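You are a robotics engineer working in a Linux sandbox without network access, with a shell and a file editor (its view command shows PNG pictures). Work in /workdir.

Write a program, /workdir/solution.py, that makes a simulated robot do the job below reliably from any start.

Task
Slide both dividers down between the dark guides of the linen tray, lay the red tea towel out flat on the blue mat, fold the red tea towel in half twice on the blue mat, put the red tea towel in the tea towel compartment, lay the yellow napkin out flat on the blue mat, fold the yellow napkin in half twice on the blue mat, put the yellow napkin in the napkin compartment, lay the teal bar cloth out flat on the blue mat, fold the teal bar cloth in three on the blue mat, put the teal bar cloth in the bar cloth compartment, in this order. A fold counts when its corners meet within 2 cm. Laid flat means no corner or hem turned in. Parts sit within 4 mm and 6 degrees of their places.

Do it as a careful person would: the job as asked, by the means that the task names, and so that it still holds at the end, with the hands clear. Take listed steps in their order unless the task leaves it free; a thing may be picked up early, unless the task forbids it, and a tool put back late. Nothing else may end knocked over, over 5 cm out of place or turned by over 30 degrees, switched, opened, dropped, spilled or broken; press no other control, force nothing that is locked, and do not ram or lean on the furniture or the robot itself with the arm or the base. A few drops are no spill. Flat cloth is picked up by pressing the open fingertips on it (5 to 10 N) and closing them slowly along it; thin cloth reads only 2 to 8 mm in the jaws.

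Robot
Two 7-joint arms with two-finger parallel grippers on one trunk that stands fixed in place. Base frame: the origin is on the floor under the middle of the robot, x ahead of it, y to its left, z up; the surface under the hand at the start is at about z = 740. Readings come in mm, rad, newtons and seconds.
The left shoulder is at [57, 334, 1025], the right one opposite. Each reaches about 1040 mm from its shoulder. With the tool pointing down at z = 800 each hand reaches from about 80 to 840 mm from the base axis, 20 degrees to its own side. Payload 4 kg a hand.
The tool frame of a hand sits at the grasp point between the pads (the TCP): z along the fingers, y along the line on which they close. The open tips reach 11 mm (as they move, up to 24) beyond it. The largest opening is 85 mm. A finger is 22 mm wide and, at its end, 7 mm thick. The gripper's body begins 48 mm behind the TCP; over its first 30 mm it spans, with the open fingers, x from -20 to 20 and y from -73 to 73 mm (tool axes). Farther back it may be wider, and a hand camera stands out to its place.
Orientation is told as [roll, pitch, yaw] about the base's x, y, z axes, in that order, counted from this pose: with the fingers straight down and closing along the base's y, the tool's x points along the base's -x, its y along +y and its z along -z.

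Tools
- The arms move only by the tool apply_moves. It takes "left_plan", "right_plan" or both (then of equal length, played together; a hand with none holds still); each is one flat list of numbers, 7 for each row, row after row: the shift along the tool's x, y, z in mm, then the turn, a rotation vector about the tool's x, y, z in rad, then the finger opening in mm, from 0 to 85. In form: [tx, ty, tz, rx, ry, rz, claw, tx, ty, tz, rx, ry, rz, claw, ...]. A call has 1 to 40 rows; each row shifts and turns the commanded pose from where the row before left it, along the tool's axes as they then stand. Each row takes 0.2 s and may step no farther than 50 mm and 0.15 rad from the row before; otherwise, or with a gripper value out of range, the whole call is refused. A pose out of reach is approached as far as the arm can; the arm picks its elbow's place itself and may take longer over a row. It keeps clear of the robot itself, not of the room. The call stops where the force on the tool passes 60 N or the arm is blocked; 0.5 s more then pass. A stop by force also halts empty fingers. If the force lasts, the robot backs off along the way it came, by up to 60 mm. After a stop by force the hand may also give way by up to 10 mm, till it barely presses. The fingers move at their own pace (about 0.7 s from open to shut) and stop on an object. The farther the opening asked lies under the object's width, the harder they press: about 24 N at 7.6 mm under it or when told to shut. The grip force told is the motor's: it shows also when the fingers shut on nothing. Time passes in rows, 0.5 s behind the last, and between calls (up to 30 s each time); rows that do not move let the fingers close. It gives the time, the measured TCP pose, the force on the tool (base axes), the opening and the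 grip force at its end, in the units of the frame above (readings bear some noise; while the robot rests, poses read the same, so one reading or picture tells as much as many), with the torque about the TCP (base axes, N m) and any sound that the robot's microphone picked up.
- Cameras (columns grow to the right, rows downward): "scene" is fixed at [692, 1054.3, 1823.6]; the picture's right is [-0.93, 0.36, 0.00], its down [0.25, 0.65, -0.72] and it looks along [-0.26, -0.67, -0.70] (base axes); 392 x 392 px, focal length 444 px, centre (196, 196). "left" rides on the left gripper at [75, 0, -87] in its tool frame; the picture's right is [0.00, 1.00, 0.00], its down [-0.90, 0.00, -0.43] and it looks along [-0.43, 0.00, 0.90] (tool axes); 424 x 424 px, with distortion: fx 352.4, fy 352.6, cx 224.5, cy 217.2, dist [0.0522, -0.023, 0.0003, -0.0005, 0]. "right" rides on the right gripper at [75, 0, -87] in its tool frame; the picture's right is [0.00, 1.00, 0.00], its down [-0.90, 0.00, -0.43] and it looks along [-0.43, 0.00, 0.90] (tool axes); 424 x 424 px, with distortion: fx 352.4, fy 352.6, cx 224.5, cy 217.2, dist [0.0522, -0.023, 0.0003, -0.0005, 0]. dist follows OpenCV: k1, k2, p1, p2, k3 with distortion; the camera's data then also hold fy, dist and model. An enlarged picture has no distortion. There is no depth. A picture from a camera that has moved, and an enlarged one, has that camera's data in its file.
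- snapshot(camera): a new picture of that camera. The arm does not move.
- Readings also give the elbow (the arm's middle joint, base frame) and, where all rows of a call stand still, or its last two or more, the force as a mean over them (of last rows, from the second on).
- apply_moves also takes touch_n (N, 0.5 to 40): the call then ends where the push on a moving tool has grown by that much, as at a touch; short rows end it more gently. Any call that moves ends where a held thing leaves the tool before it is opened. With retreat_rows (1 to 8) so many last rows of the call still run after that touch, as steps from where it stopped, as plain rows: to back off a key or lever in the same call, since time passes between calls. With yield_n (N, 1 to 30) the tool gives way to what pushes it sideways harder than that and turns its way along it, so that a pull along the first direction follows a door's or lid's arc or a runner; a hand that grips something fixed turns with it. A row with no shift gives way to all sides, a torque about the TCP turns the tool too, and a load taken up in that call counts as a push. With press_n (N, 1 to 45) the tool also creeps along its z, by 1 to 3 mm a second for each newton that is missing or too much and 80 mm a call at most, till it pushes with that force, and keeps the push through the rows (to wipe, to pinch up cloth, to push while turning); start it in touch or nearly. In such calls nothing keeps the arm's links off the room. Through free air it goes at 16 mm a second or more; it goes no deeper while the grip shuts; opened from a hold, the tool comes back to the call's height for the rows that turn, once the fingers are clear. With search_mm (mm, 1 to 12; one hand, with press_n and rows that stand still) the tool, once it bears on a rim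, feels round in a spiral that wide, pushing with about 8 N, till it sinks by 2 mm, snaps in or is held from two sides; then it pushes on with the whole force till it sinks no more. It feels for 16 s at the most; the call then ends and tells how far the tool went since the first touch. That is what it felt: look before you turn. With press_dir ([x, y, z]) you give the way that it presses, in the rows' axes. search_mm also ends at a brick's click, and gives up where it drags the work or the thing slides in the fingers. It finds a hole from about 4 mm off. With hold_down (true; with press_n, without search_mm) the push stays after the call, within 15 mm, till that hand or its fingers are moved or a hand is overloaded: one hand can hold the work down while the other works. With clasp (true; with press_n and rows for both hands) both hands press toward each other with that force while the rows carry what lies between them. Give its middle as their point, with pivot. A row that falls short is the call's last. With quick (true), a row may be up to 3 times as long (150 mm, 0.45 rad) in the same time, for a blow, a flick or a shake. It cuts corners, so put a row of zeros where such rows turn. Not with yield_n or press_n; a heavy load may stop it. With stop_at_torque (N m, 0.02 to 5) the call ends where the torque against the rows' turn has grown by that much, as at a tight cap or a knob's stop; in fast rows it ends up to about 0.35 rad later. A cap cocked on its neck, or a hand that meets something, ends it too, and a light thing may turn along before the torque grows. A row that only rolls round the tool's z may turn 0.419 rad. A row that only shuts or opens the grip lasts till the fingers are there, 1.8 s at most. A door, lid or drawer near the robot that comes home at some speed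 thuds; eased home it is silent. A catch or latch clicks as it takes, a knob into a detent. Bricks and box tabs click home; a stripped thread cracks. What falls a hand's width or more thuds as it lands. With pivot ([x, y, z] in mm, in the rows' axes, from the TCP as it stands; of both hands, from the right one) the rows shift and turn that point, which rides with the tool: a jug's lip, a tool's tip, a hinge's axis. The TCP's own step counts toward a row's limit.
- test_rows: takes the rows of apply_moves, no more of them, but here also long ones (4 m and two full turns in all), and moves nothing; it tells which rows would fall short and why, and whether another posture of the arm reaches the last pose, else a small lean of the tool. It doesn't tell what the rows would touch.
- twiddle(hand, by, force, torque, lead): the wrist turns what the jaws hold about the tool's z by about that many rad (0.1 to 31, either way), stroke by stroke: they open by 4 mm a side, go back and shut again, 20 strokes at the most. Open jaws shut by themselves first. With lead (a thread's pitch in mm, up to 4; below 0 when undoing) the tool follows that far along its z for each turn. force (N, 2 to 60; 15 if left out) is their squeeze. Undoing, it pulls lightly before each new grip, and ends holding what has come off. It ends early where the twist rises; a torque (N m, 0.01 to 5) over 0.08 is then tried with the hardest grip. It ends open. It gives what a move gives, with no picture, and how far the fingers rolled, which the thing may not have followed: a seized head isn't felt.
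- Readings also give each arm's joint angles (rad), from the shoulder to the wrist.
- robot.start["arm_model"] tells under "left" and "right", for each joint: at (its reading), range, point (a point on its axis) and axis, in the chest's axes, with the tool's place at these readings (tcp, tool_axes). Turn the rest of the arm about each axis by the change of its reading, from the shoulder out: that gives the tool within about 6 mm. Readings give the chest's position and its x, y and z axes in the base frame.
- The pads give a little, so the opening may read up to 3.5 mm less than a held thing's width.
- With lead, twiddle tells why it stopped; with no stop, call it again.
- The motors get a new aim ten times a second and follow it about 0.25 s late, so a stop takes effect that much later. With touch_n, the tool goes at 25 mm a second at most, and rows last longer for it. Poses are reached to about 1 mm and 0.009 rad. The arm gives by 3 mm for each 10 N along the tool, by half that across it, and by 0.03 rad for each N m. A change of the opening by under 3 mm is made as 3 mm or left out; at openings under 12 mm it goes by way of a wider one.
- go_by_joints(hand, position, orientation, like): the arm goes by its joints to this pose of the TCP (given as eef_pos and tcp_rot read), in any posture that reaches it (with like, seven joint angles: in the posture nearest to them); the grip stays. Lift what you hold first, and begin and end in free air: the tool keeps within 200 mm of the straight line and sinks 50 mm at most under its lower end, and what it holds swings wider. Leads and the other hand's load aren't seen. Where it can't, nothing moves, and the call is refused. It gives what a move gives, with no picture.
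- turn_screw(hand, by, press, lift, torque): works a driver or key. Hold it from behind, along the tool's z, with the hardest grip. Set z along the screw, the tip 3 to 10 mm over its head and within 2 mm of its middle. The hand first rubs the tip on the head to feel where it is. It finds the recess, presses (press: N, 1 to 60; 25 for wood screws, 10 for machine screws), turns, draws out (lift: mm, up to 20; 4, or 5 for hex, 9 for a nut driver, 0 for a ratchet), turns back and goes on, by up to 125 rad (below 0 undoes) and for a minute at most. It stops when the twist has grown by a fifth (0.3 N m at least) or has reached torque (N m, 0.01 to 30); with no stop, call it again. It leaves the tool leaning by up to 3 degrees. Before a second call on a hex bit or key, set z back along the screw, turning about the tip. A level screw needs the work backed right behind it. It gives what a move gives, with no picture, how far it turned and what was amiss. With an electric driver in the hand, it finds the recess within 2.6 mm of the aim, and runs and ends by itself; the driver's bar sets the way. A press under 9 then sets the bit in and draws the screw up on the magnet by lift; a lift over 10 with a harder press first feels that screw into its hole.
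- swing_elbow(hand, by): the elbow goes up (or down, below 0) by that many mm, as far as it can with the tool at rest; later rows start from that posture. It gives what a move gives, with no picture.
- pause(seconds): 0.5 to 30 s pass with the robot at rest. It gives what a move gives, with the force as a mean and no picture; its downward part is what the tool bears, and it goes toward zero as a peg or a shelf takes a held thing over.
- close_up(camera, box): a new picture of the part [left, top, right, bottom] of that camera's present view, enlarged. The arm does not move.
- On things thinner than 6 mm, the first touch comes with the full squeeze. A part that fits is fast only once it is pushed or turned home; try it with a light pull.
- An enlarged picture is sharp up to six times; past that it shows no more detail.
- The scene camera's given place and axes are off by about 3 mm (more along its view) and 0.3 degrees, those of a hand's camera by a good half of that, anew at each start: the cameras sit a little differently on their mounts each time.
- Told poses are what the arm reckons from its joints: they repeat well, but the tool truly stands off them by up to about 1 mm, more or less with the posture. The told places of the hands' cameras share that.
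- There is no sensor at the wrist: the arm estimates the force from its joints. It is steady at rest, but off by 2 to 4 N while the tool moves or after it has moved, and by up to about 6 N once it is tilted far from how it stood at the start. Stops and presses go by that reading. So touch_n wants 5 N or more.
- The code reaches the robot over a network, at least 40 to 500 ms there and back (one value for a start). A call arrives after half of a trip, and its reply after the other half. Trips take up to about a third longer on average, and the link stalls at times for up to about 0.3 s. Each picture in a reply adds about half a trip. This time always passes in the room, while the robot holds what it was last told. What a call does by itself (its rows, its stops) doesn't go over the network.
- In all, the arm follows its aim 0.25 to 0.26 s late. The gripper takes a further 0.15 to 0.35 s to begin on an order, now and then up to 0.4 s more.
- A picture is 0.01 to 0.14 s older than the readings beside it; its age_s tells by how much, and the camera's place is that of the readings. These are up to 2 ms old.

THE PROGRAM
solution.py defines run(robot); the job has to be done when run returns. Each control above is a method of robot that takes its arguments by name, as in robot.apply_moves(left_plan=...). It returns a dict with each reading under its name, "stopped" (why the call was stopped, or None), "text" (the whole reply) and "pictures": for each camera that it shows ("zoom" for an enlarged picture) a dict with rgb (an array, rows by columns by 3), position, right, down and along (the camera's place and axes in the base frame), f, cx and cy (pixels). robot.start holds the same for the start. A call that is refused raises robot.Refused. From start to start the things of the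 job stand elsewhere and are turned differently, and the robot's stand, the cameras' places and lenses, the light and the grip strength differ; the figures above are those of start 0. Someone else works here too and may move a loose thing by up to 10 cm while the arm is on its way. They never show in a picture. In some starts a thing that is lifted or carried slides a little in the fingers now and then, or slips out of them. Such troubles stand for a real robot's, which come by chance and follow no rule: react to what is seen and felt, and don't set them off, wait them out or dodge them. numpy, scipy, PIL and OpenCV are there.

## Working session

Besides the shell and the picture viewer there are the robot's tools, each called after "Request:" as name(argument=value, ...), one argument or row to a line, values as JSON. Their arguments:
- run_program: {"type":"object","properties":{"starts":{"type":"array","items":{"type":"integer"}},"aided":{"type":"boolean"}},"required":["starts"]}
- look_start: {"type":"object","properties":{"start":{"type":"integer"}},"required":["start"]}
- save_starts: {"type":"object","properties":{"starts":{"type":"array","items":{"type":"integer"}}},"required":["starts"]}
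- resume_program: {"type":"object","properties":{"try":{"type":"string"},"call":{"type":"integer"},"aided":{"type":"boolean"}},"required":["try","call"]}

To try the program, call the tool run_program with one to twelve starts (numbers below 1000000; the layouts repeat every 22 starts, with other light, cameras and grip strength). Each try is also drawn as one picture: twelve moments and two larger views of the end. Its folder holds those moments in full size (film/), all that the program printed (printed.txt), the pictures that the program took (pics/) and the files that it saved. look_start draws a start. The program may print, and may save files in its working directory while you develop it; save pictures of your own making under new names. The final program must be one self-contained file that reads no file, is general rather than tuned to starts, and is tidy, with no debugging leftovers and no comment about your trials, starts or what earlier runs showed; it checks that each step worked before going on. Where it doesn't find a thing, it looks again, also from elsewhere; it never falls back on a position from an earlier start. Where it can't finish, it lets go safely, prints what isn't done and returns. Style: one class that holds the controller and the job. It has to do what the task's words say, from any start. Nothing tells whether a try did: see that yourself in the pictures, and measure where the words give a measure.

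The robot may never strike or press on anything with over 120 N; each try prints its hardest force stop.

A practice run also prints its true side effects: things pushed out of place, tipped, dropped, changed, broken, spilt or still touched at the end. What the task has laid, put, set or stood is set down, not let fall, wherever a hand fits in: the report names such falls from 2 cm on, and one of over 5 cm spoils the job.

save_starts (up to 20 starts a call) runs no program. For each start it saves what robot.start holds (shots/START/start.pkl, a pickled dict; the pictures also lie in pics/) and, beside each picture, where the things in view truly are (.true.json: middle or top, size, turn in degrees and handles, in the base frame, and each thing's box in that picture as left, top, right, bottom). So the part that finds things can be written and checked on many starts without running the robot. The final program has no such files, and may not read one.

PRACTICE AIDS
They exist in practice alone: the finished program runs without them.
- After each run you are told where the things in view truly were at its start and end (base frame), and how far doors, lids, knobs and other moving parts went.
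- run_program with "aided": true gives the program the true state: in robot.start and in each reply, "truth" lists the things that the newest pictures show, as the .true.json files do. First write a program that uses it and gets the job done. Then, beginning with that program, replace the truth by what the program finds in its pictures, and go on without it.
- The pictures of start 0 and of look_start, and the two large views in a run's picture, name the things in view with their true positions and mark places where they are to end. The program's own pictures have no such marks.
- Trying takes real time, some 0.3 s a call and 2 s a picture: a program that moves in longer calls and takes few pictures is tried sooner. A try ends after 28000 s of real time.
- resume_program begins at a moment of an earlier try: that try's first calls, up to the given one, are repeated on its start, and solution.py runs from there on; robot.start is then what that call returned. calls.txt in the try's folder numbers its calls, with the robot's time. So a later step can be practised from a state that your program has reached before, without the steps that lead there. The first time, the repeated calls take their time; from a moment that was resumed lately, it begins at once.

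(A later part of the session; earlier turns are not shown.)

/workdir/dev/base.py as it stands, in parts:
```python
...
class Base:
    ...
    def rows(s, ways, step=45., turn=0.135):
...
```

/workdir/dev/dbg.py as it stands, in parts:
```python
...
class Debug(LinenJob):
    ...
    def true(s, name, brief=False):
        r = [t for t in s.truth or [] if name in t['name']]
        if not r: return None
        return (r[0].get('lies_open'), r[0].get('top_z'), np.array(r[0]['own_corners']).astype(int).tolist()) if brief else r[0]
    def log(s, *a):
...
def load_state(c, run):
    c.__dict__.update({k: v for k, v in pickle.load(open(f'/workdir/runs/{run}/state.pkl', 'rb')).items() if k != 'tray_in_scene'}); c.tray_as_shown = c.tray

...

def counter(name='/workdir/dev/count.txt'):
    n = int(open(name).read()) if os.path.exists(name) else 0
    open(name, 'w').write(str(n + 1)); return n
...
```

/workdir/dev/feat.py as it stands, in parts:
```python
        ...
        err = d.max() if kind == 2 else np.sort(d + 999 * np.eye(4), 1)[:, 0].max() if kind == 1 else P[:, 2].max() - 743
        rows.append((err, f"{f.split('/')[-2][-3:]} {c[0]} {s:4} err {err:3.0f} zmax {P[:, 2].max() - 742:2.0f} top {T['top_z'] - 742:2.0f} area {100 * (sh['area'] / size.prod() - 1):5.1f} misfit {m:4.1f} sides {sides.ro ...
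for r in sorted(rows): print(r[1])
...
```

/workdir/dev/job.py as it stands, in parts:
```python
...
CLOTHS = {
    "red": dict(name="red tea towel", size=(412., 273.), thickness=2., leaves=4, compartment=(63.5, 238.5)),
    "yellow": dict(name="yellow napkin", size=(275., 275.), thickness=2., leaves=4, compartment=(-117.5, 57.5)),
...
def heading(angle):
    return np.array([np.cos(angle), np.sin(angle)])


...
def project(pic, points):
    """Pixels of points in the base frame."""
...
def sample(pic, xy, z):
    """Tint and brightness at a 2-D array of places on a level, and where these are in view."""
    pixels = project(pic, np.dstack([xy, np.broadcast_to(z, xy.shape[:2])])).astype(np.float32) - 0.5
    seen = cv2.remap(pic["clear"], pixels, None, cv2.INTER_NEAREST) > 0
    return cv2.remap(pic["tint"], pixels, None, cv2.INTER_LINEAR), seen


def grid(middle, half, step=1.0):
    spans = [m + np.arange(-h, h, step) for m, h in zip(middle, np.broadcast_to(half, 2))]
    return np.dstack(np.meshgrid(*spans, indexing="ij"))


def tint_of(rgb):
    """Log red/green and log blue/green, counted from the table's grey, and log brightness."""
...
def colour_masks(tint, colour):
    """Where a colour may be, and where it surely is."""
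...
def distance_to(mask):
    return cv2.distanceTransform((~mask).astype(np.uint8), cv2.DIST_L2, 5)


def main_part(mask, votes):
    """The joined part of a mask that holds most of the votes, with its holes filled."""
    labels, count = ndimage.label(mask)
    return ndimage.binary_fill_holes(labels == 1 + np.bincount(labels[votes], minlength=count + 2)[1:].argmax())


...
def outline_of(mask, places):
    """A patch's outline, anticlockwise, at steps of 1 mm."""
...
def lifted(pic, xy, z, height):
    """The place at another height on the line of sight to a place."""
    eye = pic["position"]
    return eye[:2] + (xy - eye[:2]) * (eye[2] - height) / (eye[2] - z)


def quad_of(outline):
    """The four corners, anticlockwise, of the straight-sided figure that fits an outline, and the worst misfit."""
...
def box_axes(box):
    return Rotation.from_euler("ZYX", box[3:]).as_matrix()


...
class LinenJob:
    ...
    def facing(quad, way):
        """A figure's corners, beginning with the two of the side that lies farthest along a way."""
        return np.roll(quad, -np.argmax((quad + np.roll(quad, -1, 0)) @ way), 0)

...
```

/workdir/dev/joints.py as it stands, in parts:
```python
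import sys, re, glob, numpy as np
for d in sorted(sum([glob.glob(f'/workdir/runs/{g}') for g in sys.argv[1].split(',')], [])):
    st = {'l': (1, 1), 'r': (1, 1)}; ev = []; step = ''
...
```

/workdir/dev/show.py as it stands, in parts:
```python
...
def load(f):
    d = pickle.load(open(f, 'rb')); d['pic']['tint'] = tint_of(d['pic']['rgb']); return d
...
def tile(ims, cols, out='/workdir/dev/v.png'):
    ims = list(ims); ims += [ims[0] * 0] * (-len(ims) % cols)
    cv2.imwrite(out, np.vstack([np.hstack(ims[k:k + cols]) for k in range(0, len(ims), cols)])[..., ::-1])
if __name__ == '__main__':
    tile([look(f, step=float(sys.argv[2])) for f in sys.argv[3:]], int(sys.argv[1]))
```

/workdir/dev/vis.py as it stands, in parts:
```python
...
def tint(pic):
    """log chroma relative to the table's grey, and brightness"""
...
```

```bash
cd /workdir; python3 - <<'EOF'
import sys, re, pickle, glob; sys.path.insert(0, '/workdir/dev')
from job import *
for f in sorted(glob.glob('runs/05[6-9]_*/look*.pkl') + glob.glob('runs/06[0-3]_*/look*.pkl')):
    L = pickle.load(open(f, 'rb')); T = L['truth']; sh = L['shape']
    if L['colour'] != 'teal' or not T: continue
    P = np.array(T['own_corners']); op = T['lies_open']; kind = 0 if op > .85 else 1 if op < .45 else -1
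    if kind < 0: continue
    size = np.array([247., 247.]) / [[1, 1], [3, 1]][kind]
    q, m = quad_of(sh['outline']); sides = np.sort(np.linalg.norm(np.roll(q, -1, 0) - q, axis=1)) - np.repeat(np.sort(size), 2)
    blunt = np.array([np.linalg.norm(sh['outline'] - k, axis=1).min() for k in q])
    ex = np.sort(cv2.minAreaRect(sh['outline'].astype(np.float32))[1]) - np.sort(size)
    print(f[5:18], kind, op, f"top {T['top_z'] - 742:2.0f} area {100 * (sh['area'] / size.prod() - 1):5.1f} misfit {m:4.1f} sides {sides.round().astype(int)} blunt {blunt.round().astype(int)} excess {ex.round().astype(int)}", P.astype(int).tolist() if kind else P[:, 2] - 742)
EOF
grep -h "RES put" runs/06[123]_*/log.txt | cut -c17-170
```

```text
056_start74/l 0 1.0 top  9 area  -0.1 misfit  4.0 sides [-5 -5  3  4] blunt [3 2 5 1] excess [3 3] [3. 3. 3. 3.]
056_start74/l 1 0.41 top 29 area  18.5 misfit  9.0 sides [-16  53 -10  -3] blunt [12  4  3  2] excess [42 -6] [[384, -84, 757], [467, 142, 762], [402, 161, 765], [328, -71, 745]]
056_start77/l 0 1.0 top 10 area  -1.2 misfit  9.4 sides [-12  -4   2   4] blunt [3 2 6 1] excess [3 4] [3. 6. 6. 3.]
056_start77/l 0 1.0 top  8 area   1.1 misfit  3.7 sides [-5  0  2  4] blunt [3 1 3 2] excess [3 8] [3. 3. 2. 3.]
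056_start80/l 1 0.31 top 47 area -13.1 misfit 24.6 sides [-17  67 -67 -39] blunt [31  0 19  6] excess [ 50 -44] [[481, -104, 745], [392, -39, 749], [434, -180, 745], [533, -177, 745]]
056_start80/l 0 0.98 top 15 area  -4.0 misfit  5.9 sides [-13 -10  -1   0] blunt [9 4 2 0] excess [1 1] [ 5. 15.  6.  8.]
056_start83/l 1 0.37 top 47 area   4.3 misfit 24.9 sides [ 24  31 -69  36] blunt [ 1 46 23  5] excess [ 60 -17] [[422, -124, 745], [431, -36, 748], [387, -148, 746], [488, -217, 745]]
056_start83/l 0 1.0 top  7 area  -0.4 misfit  3.4 sides [-5 -1  0  1] blunt [4 2 4 0] excess [1 5] [3. 3. 3. 1.]
057_start77/l 0 1.0 top 10 area  -1.0 misfit  9.2 sides [-11  -4   2   5] blunt [4 2 6 1] excess [3 4] [3. 6. 6. 3.]
058_start77/l 0 1.0 top 10 area  -0.9 misfit  9.2 sides [-12  -4   3   4] blunt [4 2 7 1] excess [4 4] [3. 6. 6. 3.]
058_start77/l 1 0.37 top 30 area   4.6 misfit  7.3 sides [ 3  4 -1 -1] blunt [5 7 4 2] excess [9 2] [[554, 167, 745], [593, -71, 748], [505, -92, 772], [471, 150, 753]]
059_start77/l 0 1.0 top 10 area  -0.9 misfit  9.1 sides [-12  -4   3   4] blunt [4 2 6 1] excess [4 4] [3. 6. 6. 3.]
059_start77/l 1 0.37 top 30 area   1.1 misfit  5.6 sides [-2  2 -3 -1] blunt [3 9 3 1] excess [7 0] [[554, 167, 745], [591, -72, 746], [504, -90, 772], [474, 150, 756]]
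060_start77/l 0 1.0 top 10 area  -0.9 misfit  9.1 sides [-12  -3   3   4] blunt [4 2 6 1] excess [4 4] [3. 6. 6. 3.]
060_start77/l 1 0.38 top 30 area   5.4 misfit  5.0 sides [ 3  4 -2  1] blunt [6 6 5 1] excess [9 2] [[557, 165, 745], [592, -74, 747], [504, -94, 772], [472, 150, 759]]
061_start86/l 0 1.0 top  9 area   0.4 misfit  4.6 sides [-5 -2  0  4] blunt [2 3 1 4] excess [1 5] [3. 3. 3. 3.]
061_start86/l 1 0.36 top 32 area   1.6 misfit  4.3 sides [-1  3 -6 -4] blunt [2 7 0 2] excess [ 7 -2] [[525, 178, 745], [442, 173, 765], [446, -69, 759], [528, -64, 745]]
061_start92/l 1 0.36 top 47 area   6.7 misfit 14.4 sides [ 24  52 -89 -29] blunt [25  2  4 14] excess [ 49 -41] [[401, -109, 745], [447, -49, 745], [434, -160, 751], [394, -155, 745]]
061_start92/l 1 0.41 top 38 area  16.9 misfit 17.6 sides [  9  80 -71  -7] blunt [ 6  0  9 15] excess [ 81 -12] [[302, -107, 747], [323, -132, 745], [324, -10, 748], [529, -118, 768]]
061_start92/l 1 0.26 top 62 area -28.0 misfit 13.8 sides [-23  55 -93 -68] blunt [29 21 14  3] excess [ 48 -92] [[431, -127, 745], [501, -123, 787], [447, -85, 756], [457, -146, 744]]
061_start92/l 0 1.0 top  7 area   1.9 misfit  2.4 sides [0 0 1 5] blunt [2 2 3 1] excess [2 5] [3. 3. 3. 3.]
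061_start92/l 1 0.38 top 24 area   9.1 misfit  3.4 sides [ 4 10 -4  0] blunt [4 5 4 0] excess [11  0] [[530, 111, 745], [445, 108, 755], [443, -137, 754], [532, -134, 745]]
061_start95/l 0 1.0 top  6 area   1.6 misfit  4.1 sides [-2 -1  3  4] blunt [3 4 5 1] excess [3 6] [4. 5. 6. 3.]
061_start95/l 1 0.36 top 28 area   0.7 misfit  6.9 sides [-6  5 -4  0] blunt [9 4 0 1] excess [7 0] [[576, 165, 746], [582, -77, 746], [507, -89, 770], [486, 152, 768]]
 RES put teal -12.98 [-3.18  6.22] 0.94 (0.33, 787.0, [[388, -299, 751], [310, -297, 771], [305, -531, 764], [380, -534, 751]]) spread 247.0
 RES put red 79.03 [ -4.83 102.88] 0.96 (0.26, 807.0, [[646, -491, 749], [646, -510, 755], [646, -480, 760], [705, -254, 795]]) spread 263.0
 RES put red -15.99 [-18.87  15.59] 0.72 (0.27, 783.0, [[608, -475, 756], [627, -482, 756], [621, -505, 757], [612, -493, 757]]) spread 33.0
 RES put red 27.10 [-13.41  41.43] 0.74 (0.26, 808.0, [[607, -506, 749], [634, -505, 754], [627, -478, 752], [607, -266, 790]]) spread 241.0
 RES put teal -2.00 [11.67 12.  ] 1.08 (0.38, 782.0, [[392, -386, 751], [303, -390, 759], [301, -632, 760], [396, -628, 752]]) spread 262.0
 RES put red -1.58 [ 6.52 -9.83] 0.79 (0.27, 781.0, [[609, -595, 751], [591, -598, 755], [593, -562, 755], [619, -579, 752]]) spread 37.0
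 RES put teal -9.02 [ 1.66 13.01] 0.99 (0.34, 780.0, [[426, -342, 751], [430, -580, 751], [370, -590, 770], [358, -345, 769]]) spread 254.0
 RES put yellow 18.94 [-9.76 52.88] 0.95 (0.25, 785.0, [[450, -545, 749], [449, -505, 754], [488, -531, 751], [441, -531, 752]]) spread 47.0
 RES put yellow 6.62 [10.28 13.8 ] 0.96 (0.24, 787.0, [[443, -527, 760], [411, -490, 782], [410, -493, 783], [433, -511, 757]]) spread 49.0
 RES put red -20.41 [-4.53 -4.5 ] 0.66 (0.25, 768.0, [[619, -593, 757], [616, -596, 755], [608, -598, 751], [614, -604, 749]]) spread 12.0
 RES put yellow -12.39 [-3.5  1.5] 0.82 (0.23, 778.0, [[477, -460, 751], [482, -462, 749], [482, -466, 750], [481, -466, 751]]) spread 8.0
 RES put red -5.53 [ 2.04 -5.17] 0.75 (0.24, 791.0, [[607, -539, 765], [611, -531, 764], [590, -533, 749], [589, -522, 791]]) spread 25.0
 RES put yellow 2.98 [-8.05 13.47] 0.83 (0.23, 778.0, [[427, -459, 762], [408, -448, 748], [408, -457, 755], [427, -460, 761]]) spread 22.0
 RES put yellow 4.13 [-3.22 11.91] 0.90 (0.26, 772.0, [[413, -410, 749], [412, -397, 751], [425, -416, 750], [431, -409, 750]]) spread 23.0
 RES put yellow 20.99 [-0.89 31.46] 0.87 (0.23, 784.0, [[424, -408, 749], [428, -389, 753], [432, -393, 750], [450, -420, 753]]) spread 38.0
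 RES put red -2.46 [-7.3  12.77] 0.70 (0.27, 766.0, [[589, -464, 766], [589, -470, 757], [589, -502, 751], [590, -500, 749]]) spread 38.0
 RES put red -10.61 [-6.93  7.61] 0.83 (0.27, 767.0, [[600, -472, 749], [607, -479, 750], [611, -501, 750], [646, -486, 749]]) spread 48.0
 RES put red -8.44 [-17.8  -25.01] 0.54 (0.26, 795.0, [[589, -492, 750], [598, -491, 751], [604, -490, 753], [602, -477, 755]]) spread 20.0
 RES put yellow 3.61 [ 1.48 17.88] 0.95 (0.25, 768.0, [[422, -535, 749], [419, -515, 754], [417, -519, 749], [425, -519, 750]]) spread 20.0
 RES put yellow 14.99 [-4.37 28.57] 0.99 (0.26, 782.0, [[474, -464, 760], [462, -450, 749], [460, -447, 749], [511, -417, 749]]) spread 60.0
 RES put yellow -9.50 [-4.54 -1.95] 0.87 (0.26, 770.0, [[471, -474, 750], [465, -465, 749], [468, -465, 754], [474, -473, 752]]) spread 12.0
 RES put red -8.54 [ 8.34 23.14] 0.96 (0.29, 811.0, [[589, -368, 749], [608, -532, 754], [609, -566, 754], [618, -563, 752]]) spread 199.0
 RES put yellow 6.51 [13.5 16.5] 1.09 (0.27, 771.0, [[407, -394, 749], [434, -412, 766], [408, -417, 749], [407, -416, 749]]) spread 32.0
```

```bash
cd /workdir; cat dev/show.py | head -30; cat > dev/puts.py <<'EOF'
import sys, re, pickle, glob; sys.path.insert(0, '/workdir/dev')
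from show import *
from job import *
def cases(pat):
    for d in sorted(sum([glob.glob(f'/workdir/runs/{g}') for g in pat.split(',')], [])):
        puts = [l for l in open(d + '/log.txt') if 'RES put' in l]; shots = sorted(glob.glob(d + '/shot*_is_put_away.pkl'))
        for k, l in enumerate(puts):
            per = len(shots) // len(puts); S = [pickle.load(open(f, 'rb')) for f in shots[k * per:(k + 1) * per]]
            colour = l.split('RES put ')[1].split()[0]; T = [t for t in S[-1]['truth'] if colour in t['name']][0]
            yield d, colour, S, T, float(l.split('spread')[-1])
if __name__ == '__main__':
    ims = []
    for d, colour, S, T, spread in cases(sys.argv[1]):
        if colour == 'teal': continue
        pic = S[0]['pic']; P = np.array(T['own_corners']); mid = np.array(T.get('centre', T.get('middle')))[:2]
        places = grid(mid, (110, 150), 0.8)
        px = project(pic, np.dstack([places, np.full(places.shape[:2], 754.)])).astype(np.float32) - .5
        im = np.clip(cv2.remap(pic['rgb'], px, None, cv2.INTER_CUBIC) * 1.3, 0, 255).astype(np.uint8)
        for p in P:
            u = (lifted(pic, p[:2], p[2], 754) - places[0, 0]) / .8; cv2.circle(im, (int(u[1]), int(u[0])), 2, (0, 255, 0), -1)
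        cv2.putText(im, f'{d[-3:]} {spread:.0f}', (5, 20), 0, .7, (255, 255, 255), 2); ims.append((spread, im))
    tile([im for _, im in sorted(ims, key=lambda x: x[0])], 5)
EOF
python3 dev/puts.py '061_*,062_*,063_*,065_*,068_*,070_*,073_*'
```

```text
import sys, glob, pickle, os
sys.path.insert(0, '/workdir/dev')
import numpy as np, cv2
import job
from job import *
def load(f):
    d = pickle.load(open(f, 'rb')); d['pic']['tint'] = tint_of(d['pic']['rgb']); return d
def top(pic, middle, half=220, z=744., step=1.0):
    P = grid(middle, half, step)
    u = project(pic, np.dstack([P, np.full(P.shape[:2], z)])).astype(np.float32) - .5
    im = cv2.remap(pic['rgb'], u, None, cv2.INTER_LINEAR)
    im = np.clip(im * 1.35, 0, 255).astype(np.uint8)
    return im, lambda p: (int(round((p[1] - P[0, 0, 1]) / step)), int(round((p[0] - P[0, 0, 0]) / step)))
def shot(d, n): return load(glob.glob(f'{d}/shot{n:03d}_*.pkl')[0])
def look(f, half=220, step=1.25, label=True):
    L = pickle.load(open(f, 'rb')); d = os.path.dirname(f); sh = L['shape']
    im, px = top(shot(d, L['shots'][0])['pic'], sh['middle'], half, step=step)
    for p in sh['outline'][::5]: cv2.circle(im, px(p), 0, (255, 255, 255))
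    for c in sh.get('corners', []):
        cv2.circle(im, px(c['tip']), 2, (0, 255, 0), -1); x, y = px(c['tip'] - 26 * c['inward'])
        h = c.get('height')
        if label: cv2.putText(im, f"{np.degrees(c['angle']):.0f} h{'-' if h is None else int(h)}", (x - 20, y + 3), 0, .36, (0, 255, 0))
    if L['truth']:
        for j, p in enumerate(L['truth']['own_corners']):
            cv2.circle(im, px(p), 5, (255, 0, 255), 1); cv2.putText(im, str(j), (px(p)[0] + 5, px(p)[1]), 0, .36, (255, 120, 255))
    cv2.putText(im, f"{os.path.basename(d)} {os.path.basename(f)[4:7]} {L['truth'] and L['truth']['lies_open']}", (3, 12), 0, .4, (255, 255, 0))
    return im
def tile(ims, cols, out='/workdir/dev/v.png'):
    ims = list(ims); ims += [ims[0] * 0] * (-len(ims) % cols)
    cv2.imwrite(out, np.vstack([np.hstack(ims[k:k + cols]) for k in range(0, len(ims), cols)])[..., ::-1])
```

View /workdir/dev/v.png

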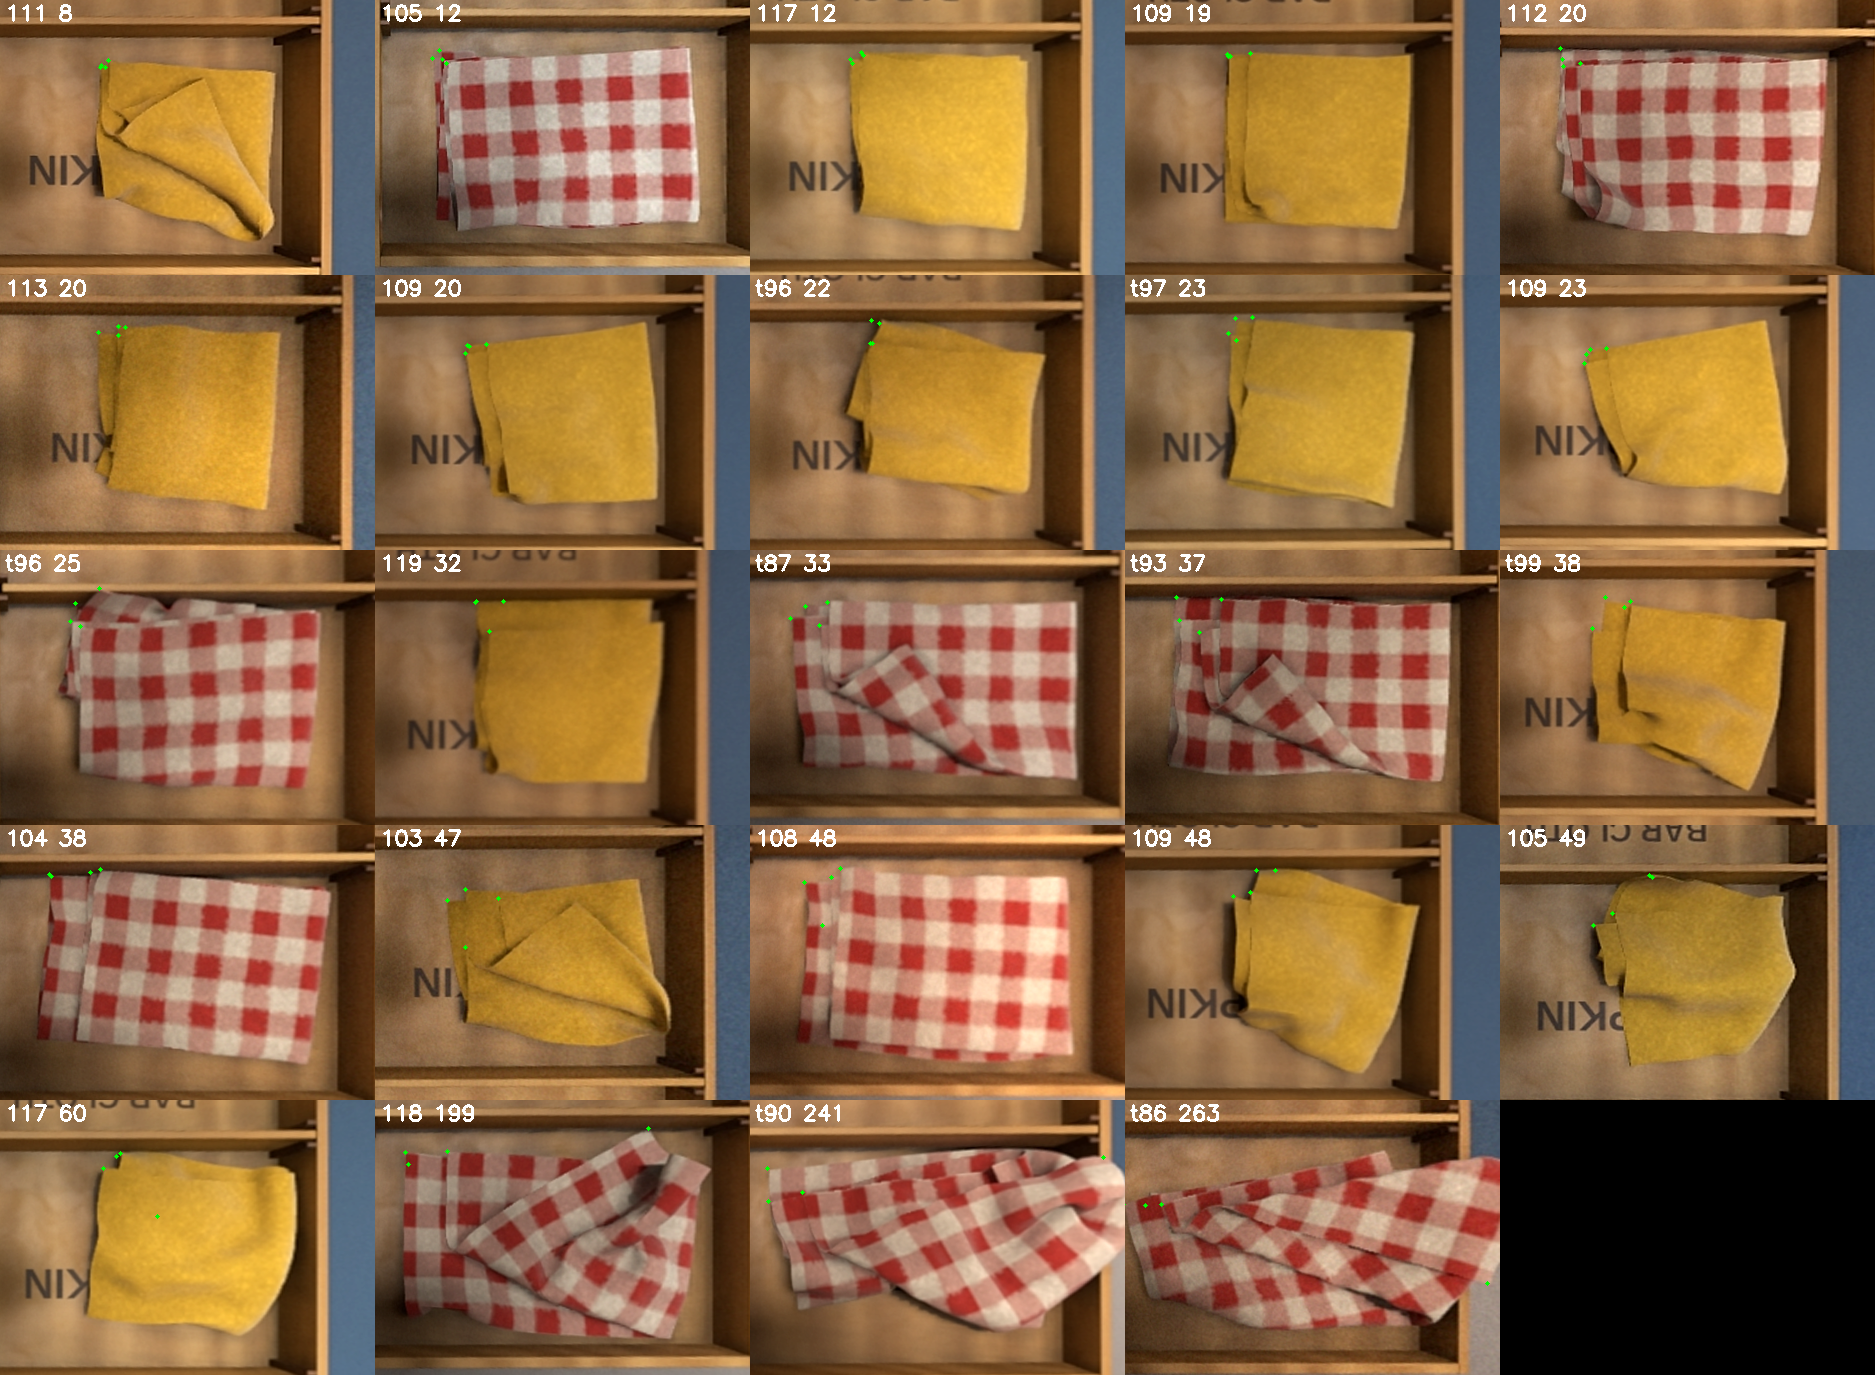

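```bash
cd /workdir; cat > dev/puts2.py <<'EOF'
from puts import *
ims = []; rows = []
for d, colour, S, T, spread in cases(sys.argv[1]):
    pic = S[0]['pic']; pic['tint'] = tint_of(pic['rgb']); P = np.array(T['own_corners'])
    st = pickle.load(open(d + '/state.pkl' if os.path.exists(d + '/state.pkl') else f"/workdir/runs/063_start{d.split('start')[1]}/state.pkl", 'rb')); tray = st['tray']
    low, high = CLOTHS[colour]['compartment']; mid = tray[:2] + (low + high) / 2 * heading(tray[3])
    places = grid(mid, (120, 170)); tint, seen = sample(pic, places, 742 + 12)
    inside = (places - tray[:2]) @ box_axes(tray)[:2, :2]
    within = (np.abs(inside) < INSIDE / 2 + 6).all(-1) & seen
    sure = colour_masks(tint, colour)[1] & seen
    wood = np.median(tint[within & (distance_to(sure) > 25)], 0)
    off = tint - wood
    maybe = {'red': off[..., 1] > -0.5 * wood[1], 'yellow': off[..., 1] < -0.36, 'teal': off[..., 0] < -0.35}[colour]
    patch = ndimage.binary_opening(sure | maybe & within & (distance_to(sure) < 26), iterations=2)
    patch = main_part(ndimage.binary_closing(patch, iterations=2), sure)
    outline = outline_of(patch, places); q, m = quad_of(outline)
    size = np.array(CLOTHS[colour]['size']) / ([1, 3] if colour == 'teal' else 2)
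    ex = np.sort(cv2.minAreaRect(outline.astype(np.float32))[1]) - np.sort(size)
    ins = inside[patch]; beyond = max(low - ins[:, 0].min(), ins[:, 0].max() - high, np.abs(ins[:, 1]).max() - INSIDE[1] / 2)
    blunt = np.array([np.linalg.norm(outline - k, axis=1).min() for k in LinenJob.facing(q, -LEFTWARD)])
    rows.append((spread, f"{d[-3:]} {colour[0]} {spread:4.0f} wood {wood[:2].round(2)} area {100 * (patch.sum() / size.prod() - 1):5.1f} misfit {m:4.1f} excess {ex.round()} beyond {beyond:.0f} blunt {blunt.round()}"))
    px = project(pic, np.dstack([places, np.full(places.shape[:2], 754.)])).astype(np.float32) - .5
    im = np.clip(cv2.remap(pic['rgb'], px, None, cv2.INTER_CUBIC) * 1.3, 0, 255).astype(np.uint8)
    for p in outline[::3]: u = p - places[0, 0]; im[int(u[0]), int(u[1])] = (0, 255, 255)
    cv2.putText(im, f'{d[-3:]} {spread:.0f}', (5, 20), 0, .7, (255, 255, 255), 2); ims.append((spread, im))
for r in sorted(rows): print(r[1])
tile([im for _, im in sorted(ims, key=lambda x: x[0])], 6)
EOF
cd dev; python3 puts2.py '061_*,062_*,063_*,065_*,068_*,070_*,073_*'
```

```text
111 y    8 wood [ 0.22 -0.35] area -18.4 misfit 30.4 excess [-2.  4.] beyond -11 blunt [ 5.  3. 19.  0.]
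105 r   12 wood [ 0.22 -0.35] area   3.4 misfit 14.1 excess [23.  4.] beyond -4 blunt [7. 8. 3. 1.]
117 y   12 wood [ 0.22 -0.35] area  -8.0 misfit  5.6 excess [-2.  1.] beyond -9 blunt [8. 3. 5. 6.]
109 y   19 wood [ 0.23 -0.36] area  17.2 misfit 21.9 excess [25. 39.] beyond 10 blunt [0. 2. 1. 2.]
109 y   20 wood [ 0.23 -0.36] area  -4.7 misfit 10.4 excess [1. 6.] beyond -8 blunt [3. 4. 5. 4.]
112 r   20 wood [ 0.23 -0.36] area   4.4 misfit 14.2 excess [10.  8.] beyond -1 blunt [ 5. 19.  5.  3.]
113 y   20 wood [ 0.22 -0.35] area  -4.3 misfit  6.7 excess [2. 4.] beyond -9 blunt [7. 6. 1. 1.]
t96 y   22 wood [ 0.22 -0.33] area  -3.4 misfit 25.9 excess [10. 27.] beyond 9 blunt [1. 4. 3. 1.]
109 y   23 wood [ 0.23 -0.36] area -13.4 misfit  6.7 excess [-3.  8.] beyond -10 blunt [8. 7. 6. 4.]
t97 y   23 wood [ 0.22 -0.35] area  -5.0 misfit  4.7 excess [1. 2.] beyond -5 blunt [6. 3. 5. 3.]
t96 r   25 wood [ 0.23 -0.36] area   0.2 misfit 11.6 excess [14. -1.] beyond 7 blunt [17.  7.  4.  3.]
119 y   32 wood [ 0.22 -0.36] area  22.9 misfit 15.9 excess [29. 54.] beyond 9 blunt [ 0. 10.  2.  4.]
t87 r   33 wood [ 0.22 -0.35] area   7.8 misfit  9.7 excess [ 5. 25.] beyond -8 blunt [15.  2.  1.  0.]
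t93 r   37 wood [ 0.23 -0.37] area  10.1 misfit  4.2 excess [ 7. 17.] beyond 1 blunt [2. 6. 2. 1.]
104 r   38 wood [ 0.23 -0.37] area   8.3 misfit  7.0 excess [ 5. 20.] beyond 2 blunt [8. 3. 2. 3.]
t99 y   38 wood [ 0.22 -0.36] area -13.5 misfit 59.4 excess [18. 38.] beyond 8 blunt [16.  0.  5.  3.]
103 y   47 wood [ 0.23 -0.36] area  -4.1 misfit 17.1 excess [ 1. 38.] beyond 6 blunt [5. 7. 3. 1.]
108 r   48 wood [ 0.22 -0.35] area   9.4 misfit  9.5 excess [17. 15.] beyond -4 blunt [12.  8.  9.  1.]
109 y   48 wood [ 0.23 -0.35] area  -4.6 misfit 24.4 excess [14. 32.] beyond 10 blunt [ 1.  2. 22.  5.]
105 y   49 wood [ 0.23 -0.35] area   1.2 misfit 20.1 excess [15. 30.] beyond 8 blunt [ 1.  1. 16.  1.]
117 y   60 wood [ 0.22 -0.35] area  15.8 misfit 14.9 excess [14. 27.] beyond 9 blunt [ 0.  4. 18.  6.]
118 r  199 wood [ 0.23 -0.37] area  18.1 misfit 16.3 excess [29. 45.] beyond -3 blunt [ 6.  3.  8. 11.]
t90 r  241 wood [ 0.23 -0.35] area   3.7 misfit 16.4 excess [ 9. 56.] beyond 24 blunt [ 8.  1. 23. 12.]
t86 t  247 wood [ 0.22 -0.37] area  -0.5 misfit  3.1 excess [ 0. 10.] beyond -10 blunt [4. 1. 2. 2.]
t95 t  254 wood [ 0.21 -0.36] area   5.0 misfit  7.3 excess [ 5. 16.] beyond -6 blunt [10.  0.  1.  7.]
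t92 t  262 wood [ 0.21 -0.36] area  14.9 misfit 12.0 excess [14. 16.] beyond 1 blunt [ 2.  5. 15.  6.]
t86 r  263 wood [ 0.23 -0.35] area  -3.2 misfit 15.2 excess [ 3. 39.] beyond 8 blunt [ 4. 14.  9. 16.]
```

View /workdir/dev/v.png

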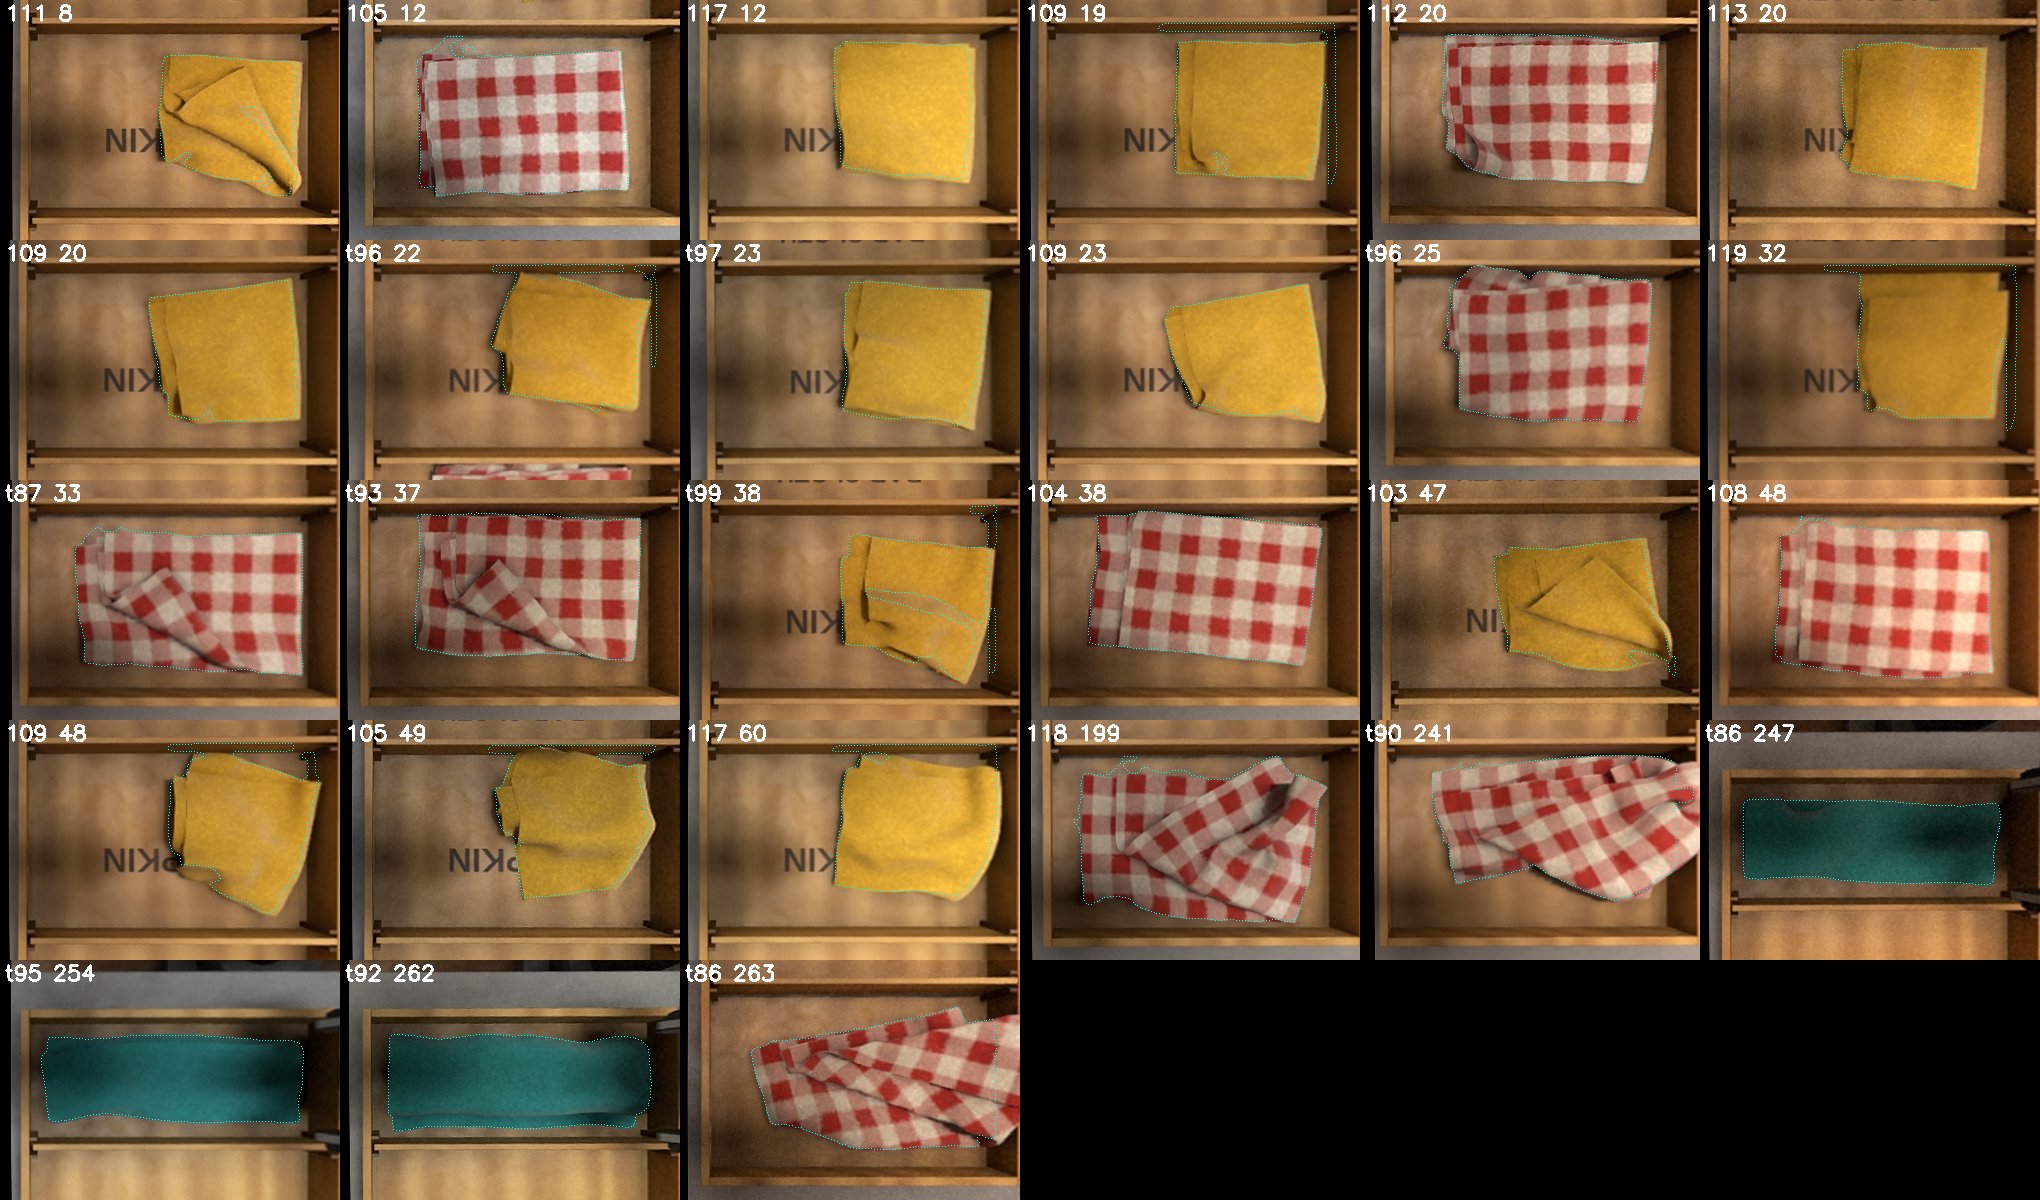

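```bash
cd /workdir/dev; python3 - <<'EOF'
s = open('puts2.py').read()
a = s.index("    wood = np.median"); b = s.index("    outline = outline_of")
s = s[:a] + '''    wood = np.zeros(3); red, blue, light = np.moveaxis(tint, 2, 0)
    maybe = {'red': (blue > -0.17) & (light > np.median(light[sure]) - 0.3), 'yellow': (blue < -0.58) & (red < -0.4 * blue), 'teal': red < -0.13}[colour]
    patch = ndimage.binary_fill_holes(ndimage.binary_closing(sure | maybe & within & (distance_to(sure) < 26), iterations=2))
    patch = main_part(ndimage.binary_opening(patch, np.ones((15, 15))), sure)
''' + s[b:]
open('puts2.py', 'w').write(s)
EOF
python3 puts2.py '061_*,062_*,063_*,065_*,068_*,070_*,073_*' | sed 's/wood \[0. 0.\]//'
```

```text
111 y    8  area -12.8 misfit  7.2 excess [-2.  3.] beyond -12 blunt [4. 4. 6. 2.]
105 r   12  area   1.7 misfit 11.1 excess [10.  5.] beyond -13 blunt [1. 9. 3. 1.]
117 y   12  area  -4.4 misfit  6.2 excess [-1.  4.] beyond -8 blunt [9. 1. 5. 5.]
109 y   19  area   5.4 misfit  3.5 excess [-0. 13.] beyond -4 blunt [3. 2. 4. 5.]
109 y   20  area  -1.6 misfit  3.8 excess [3. 8.] beyond -9 blunt [4. 3. 5. 5.]
112 r   20  area   3.8 misfit 13.9 excess [10.  7.] beyond -2 blunt [ 4. 19.  4.  3.]
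113 y   20  area  -2.1 misfit  5.8 excess [4. 5.] beyond -9 blunt [7. 5. 2. 2.]
t96 y   22  area -12.2 misfit 10.1 excess [-12.  15.] beyond -2 blunt [15.  6.  6.  1.]
109 y   23  area -10.2 misfit  5.9 excess [-2. 11.] beyond -9 blunt [9. 6. 6. 5.]
t97 y   23  area  -2.1 misfit  3.9 excess [1. 4.] beyond -4 blunt [5. 3. 2. 3.]
t96 r   25  area  -0.7 misfit 11.1 excess [14. -4.] beyond 5 blunt [16.  7.  3.  3.]
119 y   32  area  13.8 misfit 16.6 excess [16. 16.] beyond 8 blunt [ 2. 12.  2. 21.]
t87 r   33  area   7.0 misfit  9.7 excess [ 5. 21.] beyond -8 blunt [15.  0.  0.  0.]
t93 r   37  area   9.1 misfit  3.2 excess [ 6. 16.] beyond -1 blunt [2. 4. 2. 1.]
104 r   38  area   7.6 misfit  6.7 excess [ 4. 18.] beyond 1 blunt [7. 2. 2. 3.]
t99 y   38  area  -8.6 misfit  9.8 excess [-2. 14.] beyond 1 blunt [12.  0.  6.  4.]
103 y   47  area  -2.0 misfit 15.3 excess [-7. 31.] beyond -2 blunt [ 6.  4. 20.  1.]
108 r   48  area   8.8 misfit  8.9 excess [16. 13.] beyond -7 blunt [11.  6.  9.  1.]
109 y   48  area  -7.2 misfit 10.7 excess [ 6. 15.] beyond 7 blunt [ 9. 11. 14.  7.]
105 y   49  area  -1.9 misfit 18.2 excess [12. 15.] beyond 7 blunt [25.  3. 23. 10.]
117 y   60  area   4.3 misfit 12.4 excess [-1. 20.] beyond 6 blunt [11.  3. 17.  4.]
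118 r  199  area  15.3 misfit 12.7 excess [26. 32.] beyond -6 blunt [ 3.  2. 10. 12.]
t90 r  241  area   2.4 misfit 16.7 excess [ 6. 39.] beyond 7 blunt [ 7.  0. 23. 12.]
t86 t  247  area  -0.8 misfit  3.1 excess [-0. 10.] beyond -10 blunt [3. 0. 1. 2.]
t95 t  254  area   4.9 misfit  7.0 excess [ 5. 14.] beyond -7 blunt [9. 1. 1. 7.]
t92 t  262  area  14.8 misfit 11.3 excess [13. 16.] beyond 1 blunt [ 2.  5. 15.  6.]
t86 r  263  area  -4.0 misfit 15.4 excess [ 0. 36.] beyond 6 blunt [ 5. 15. 12. 17.]
```

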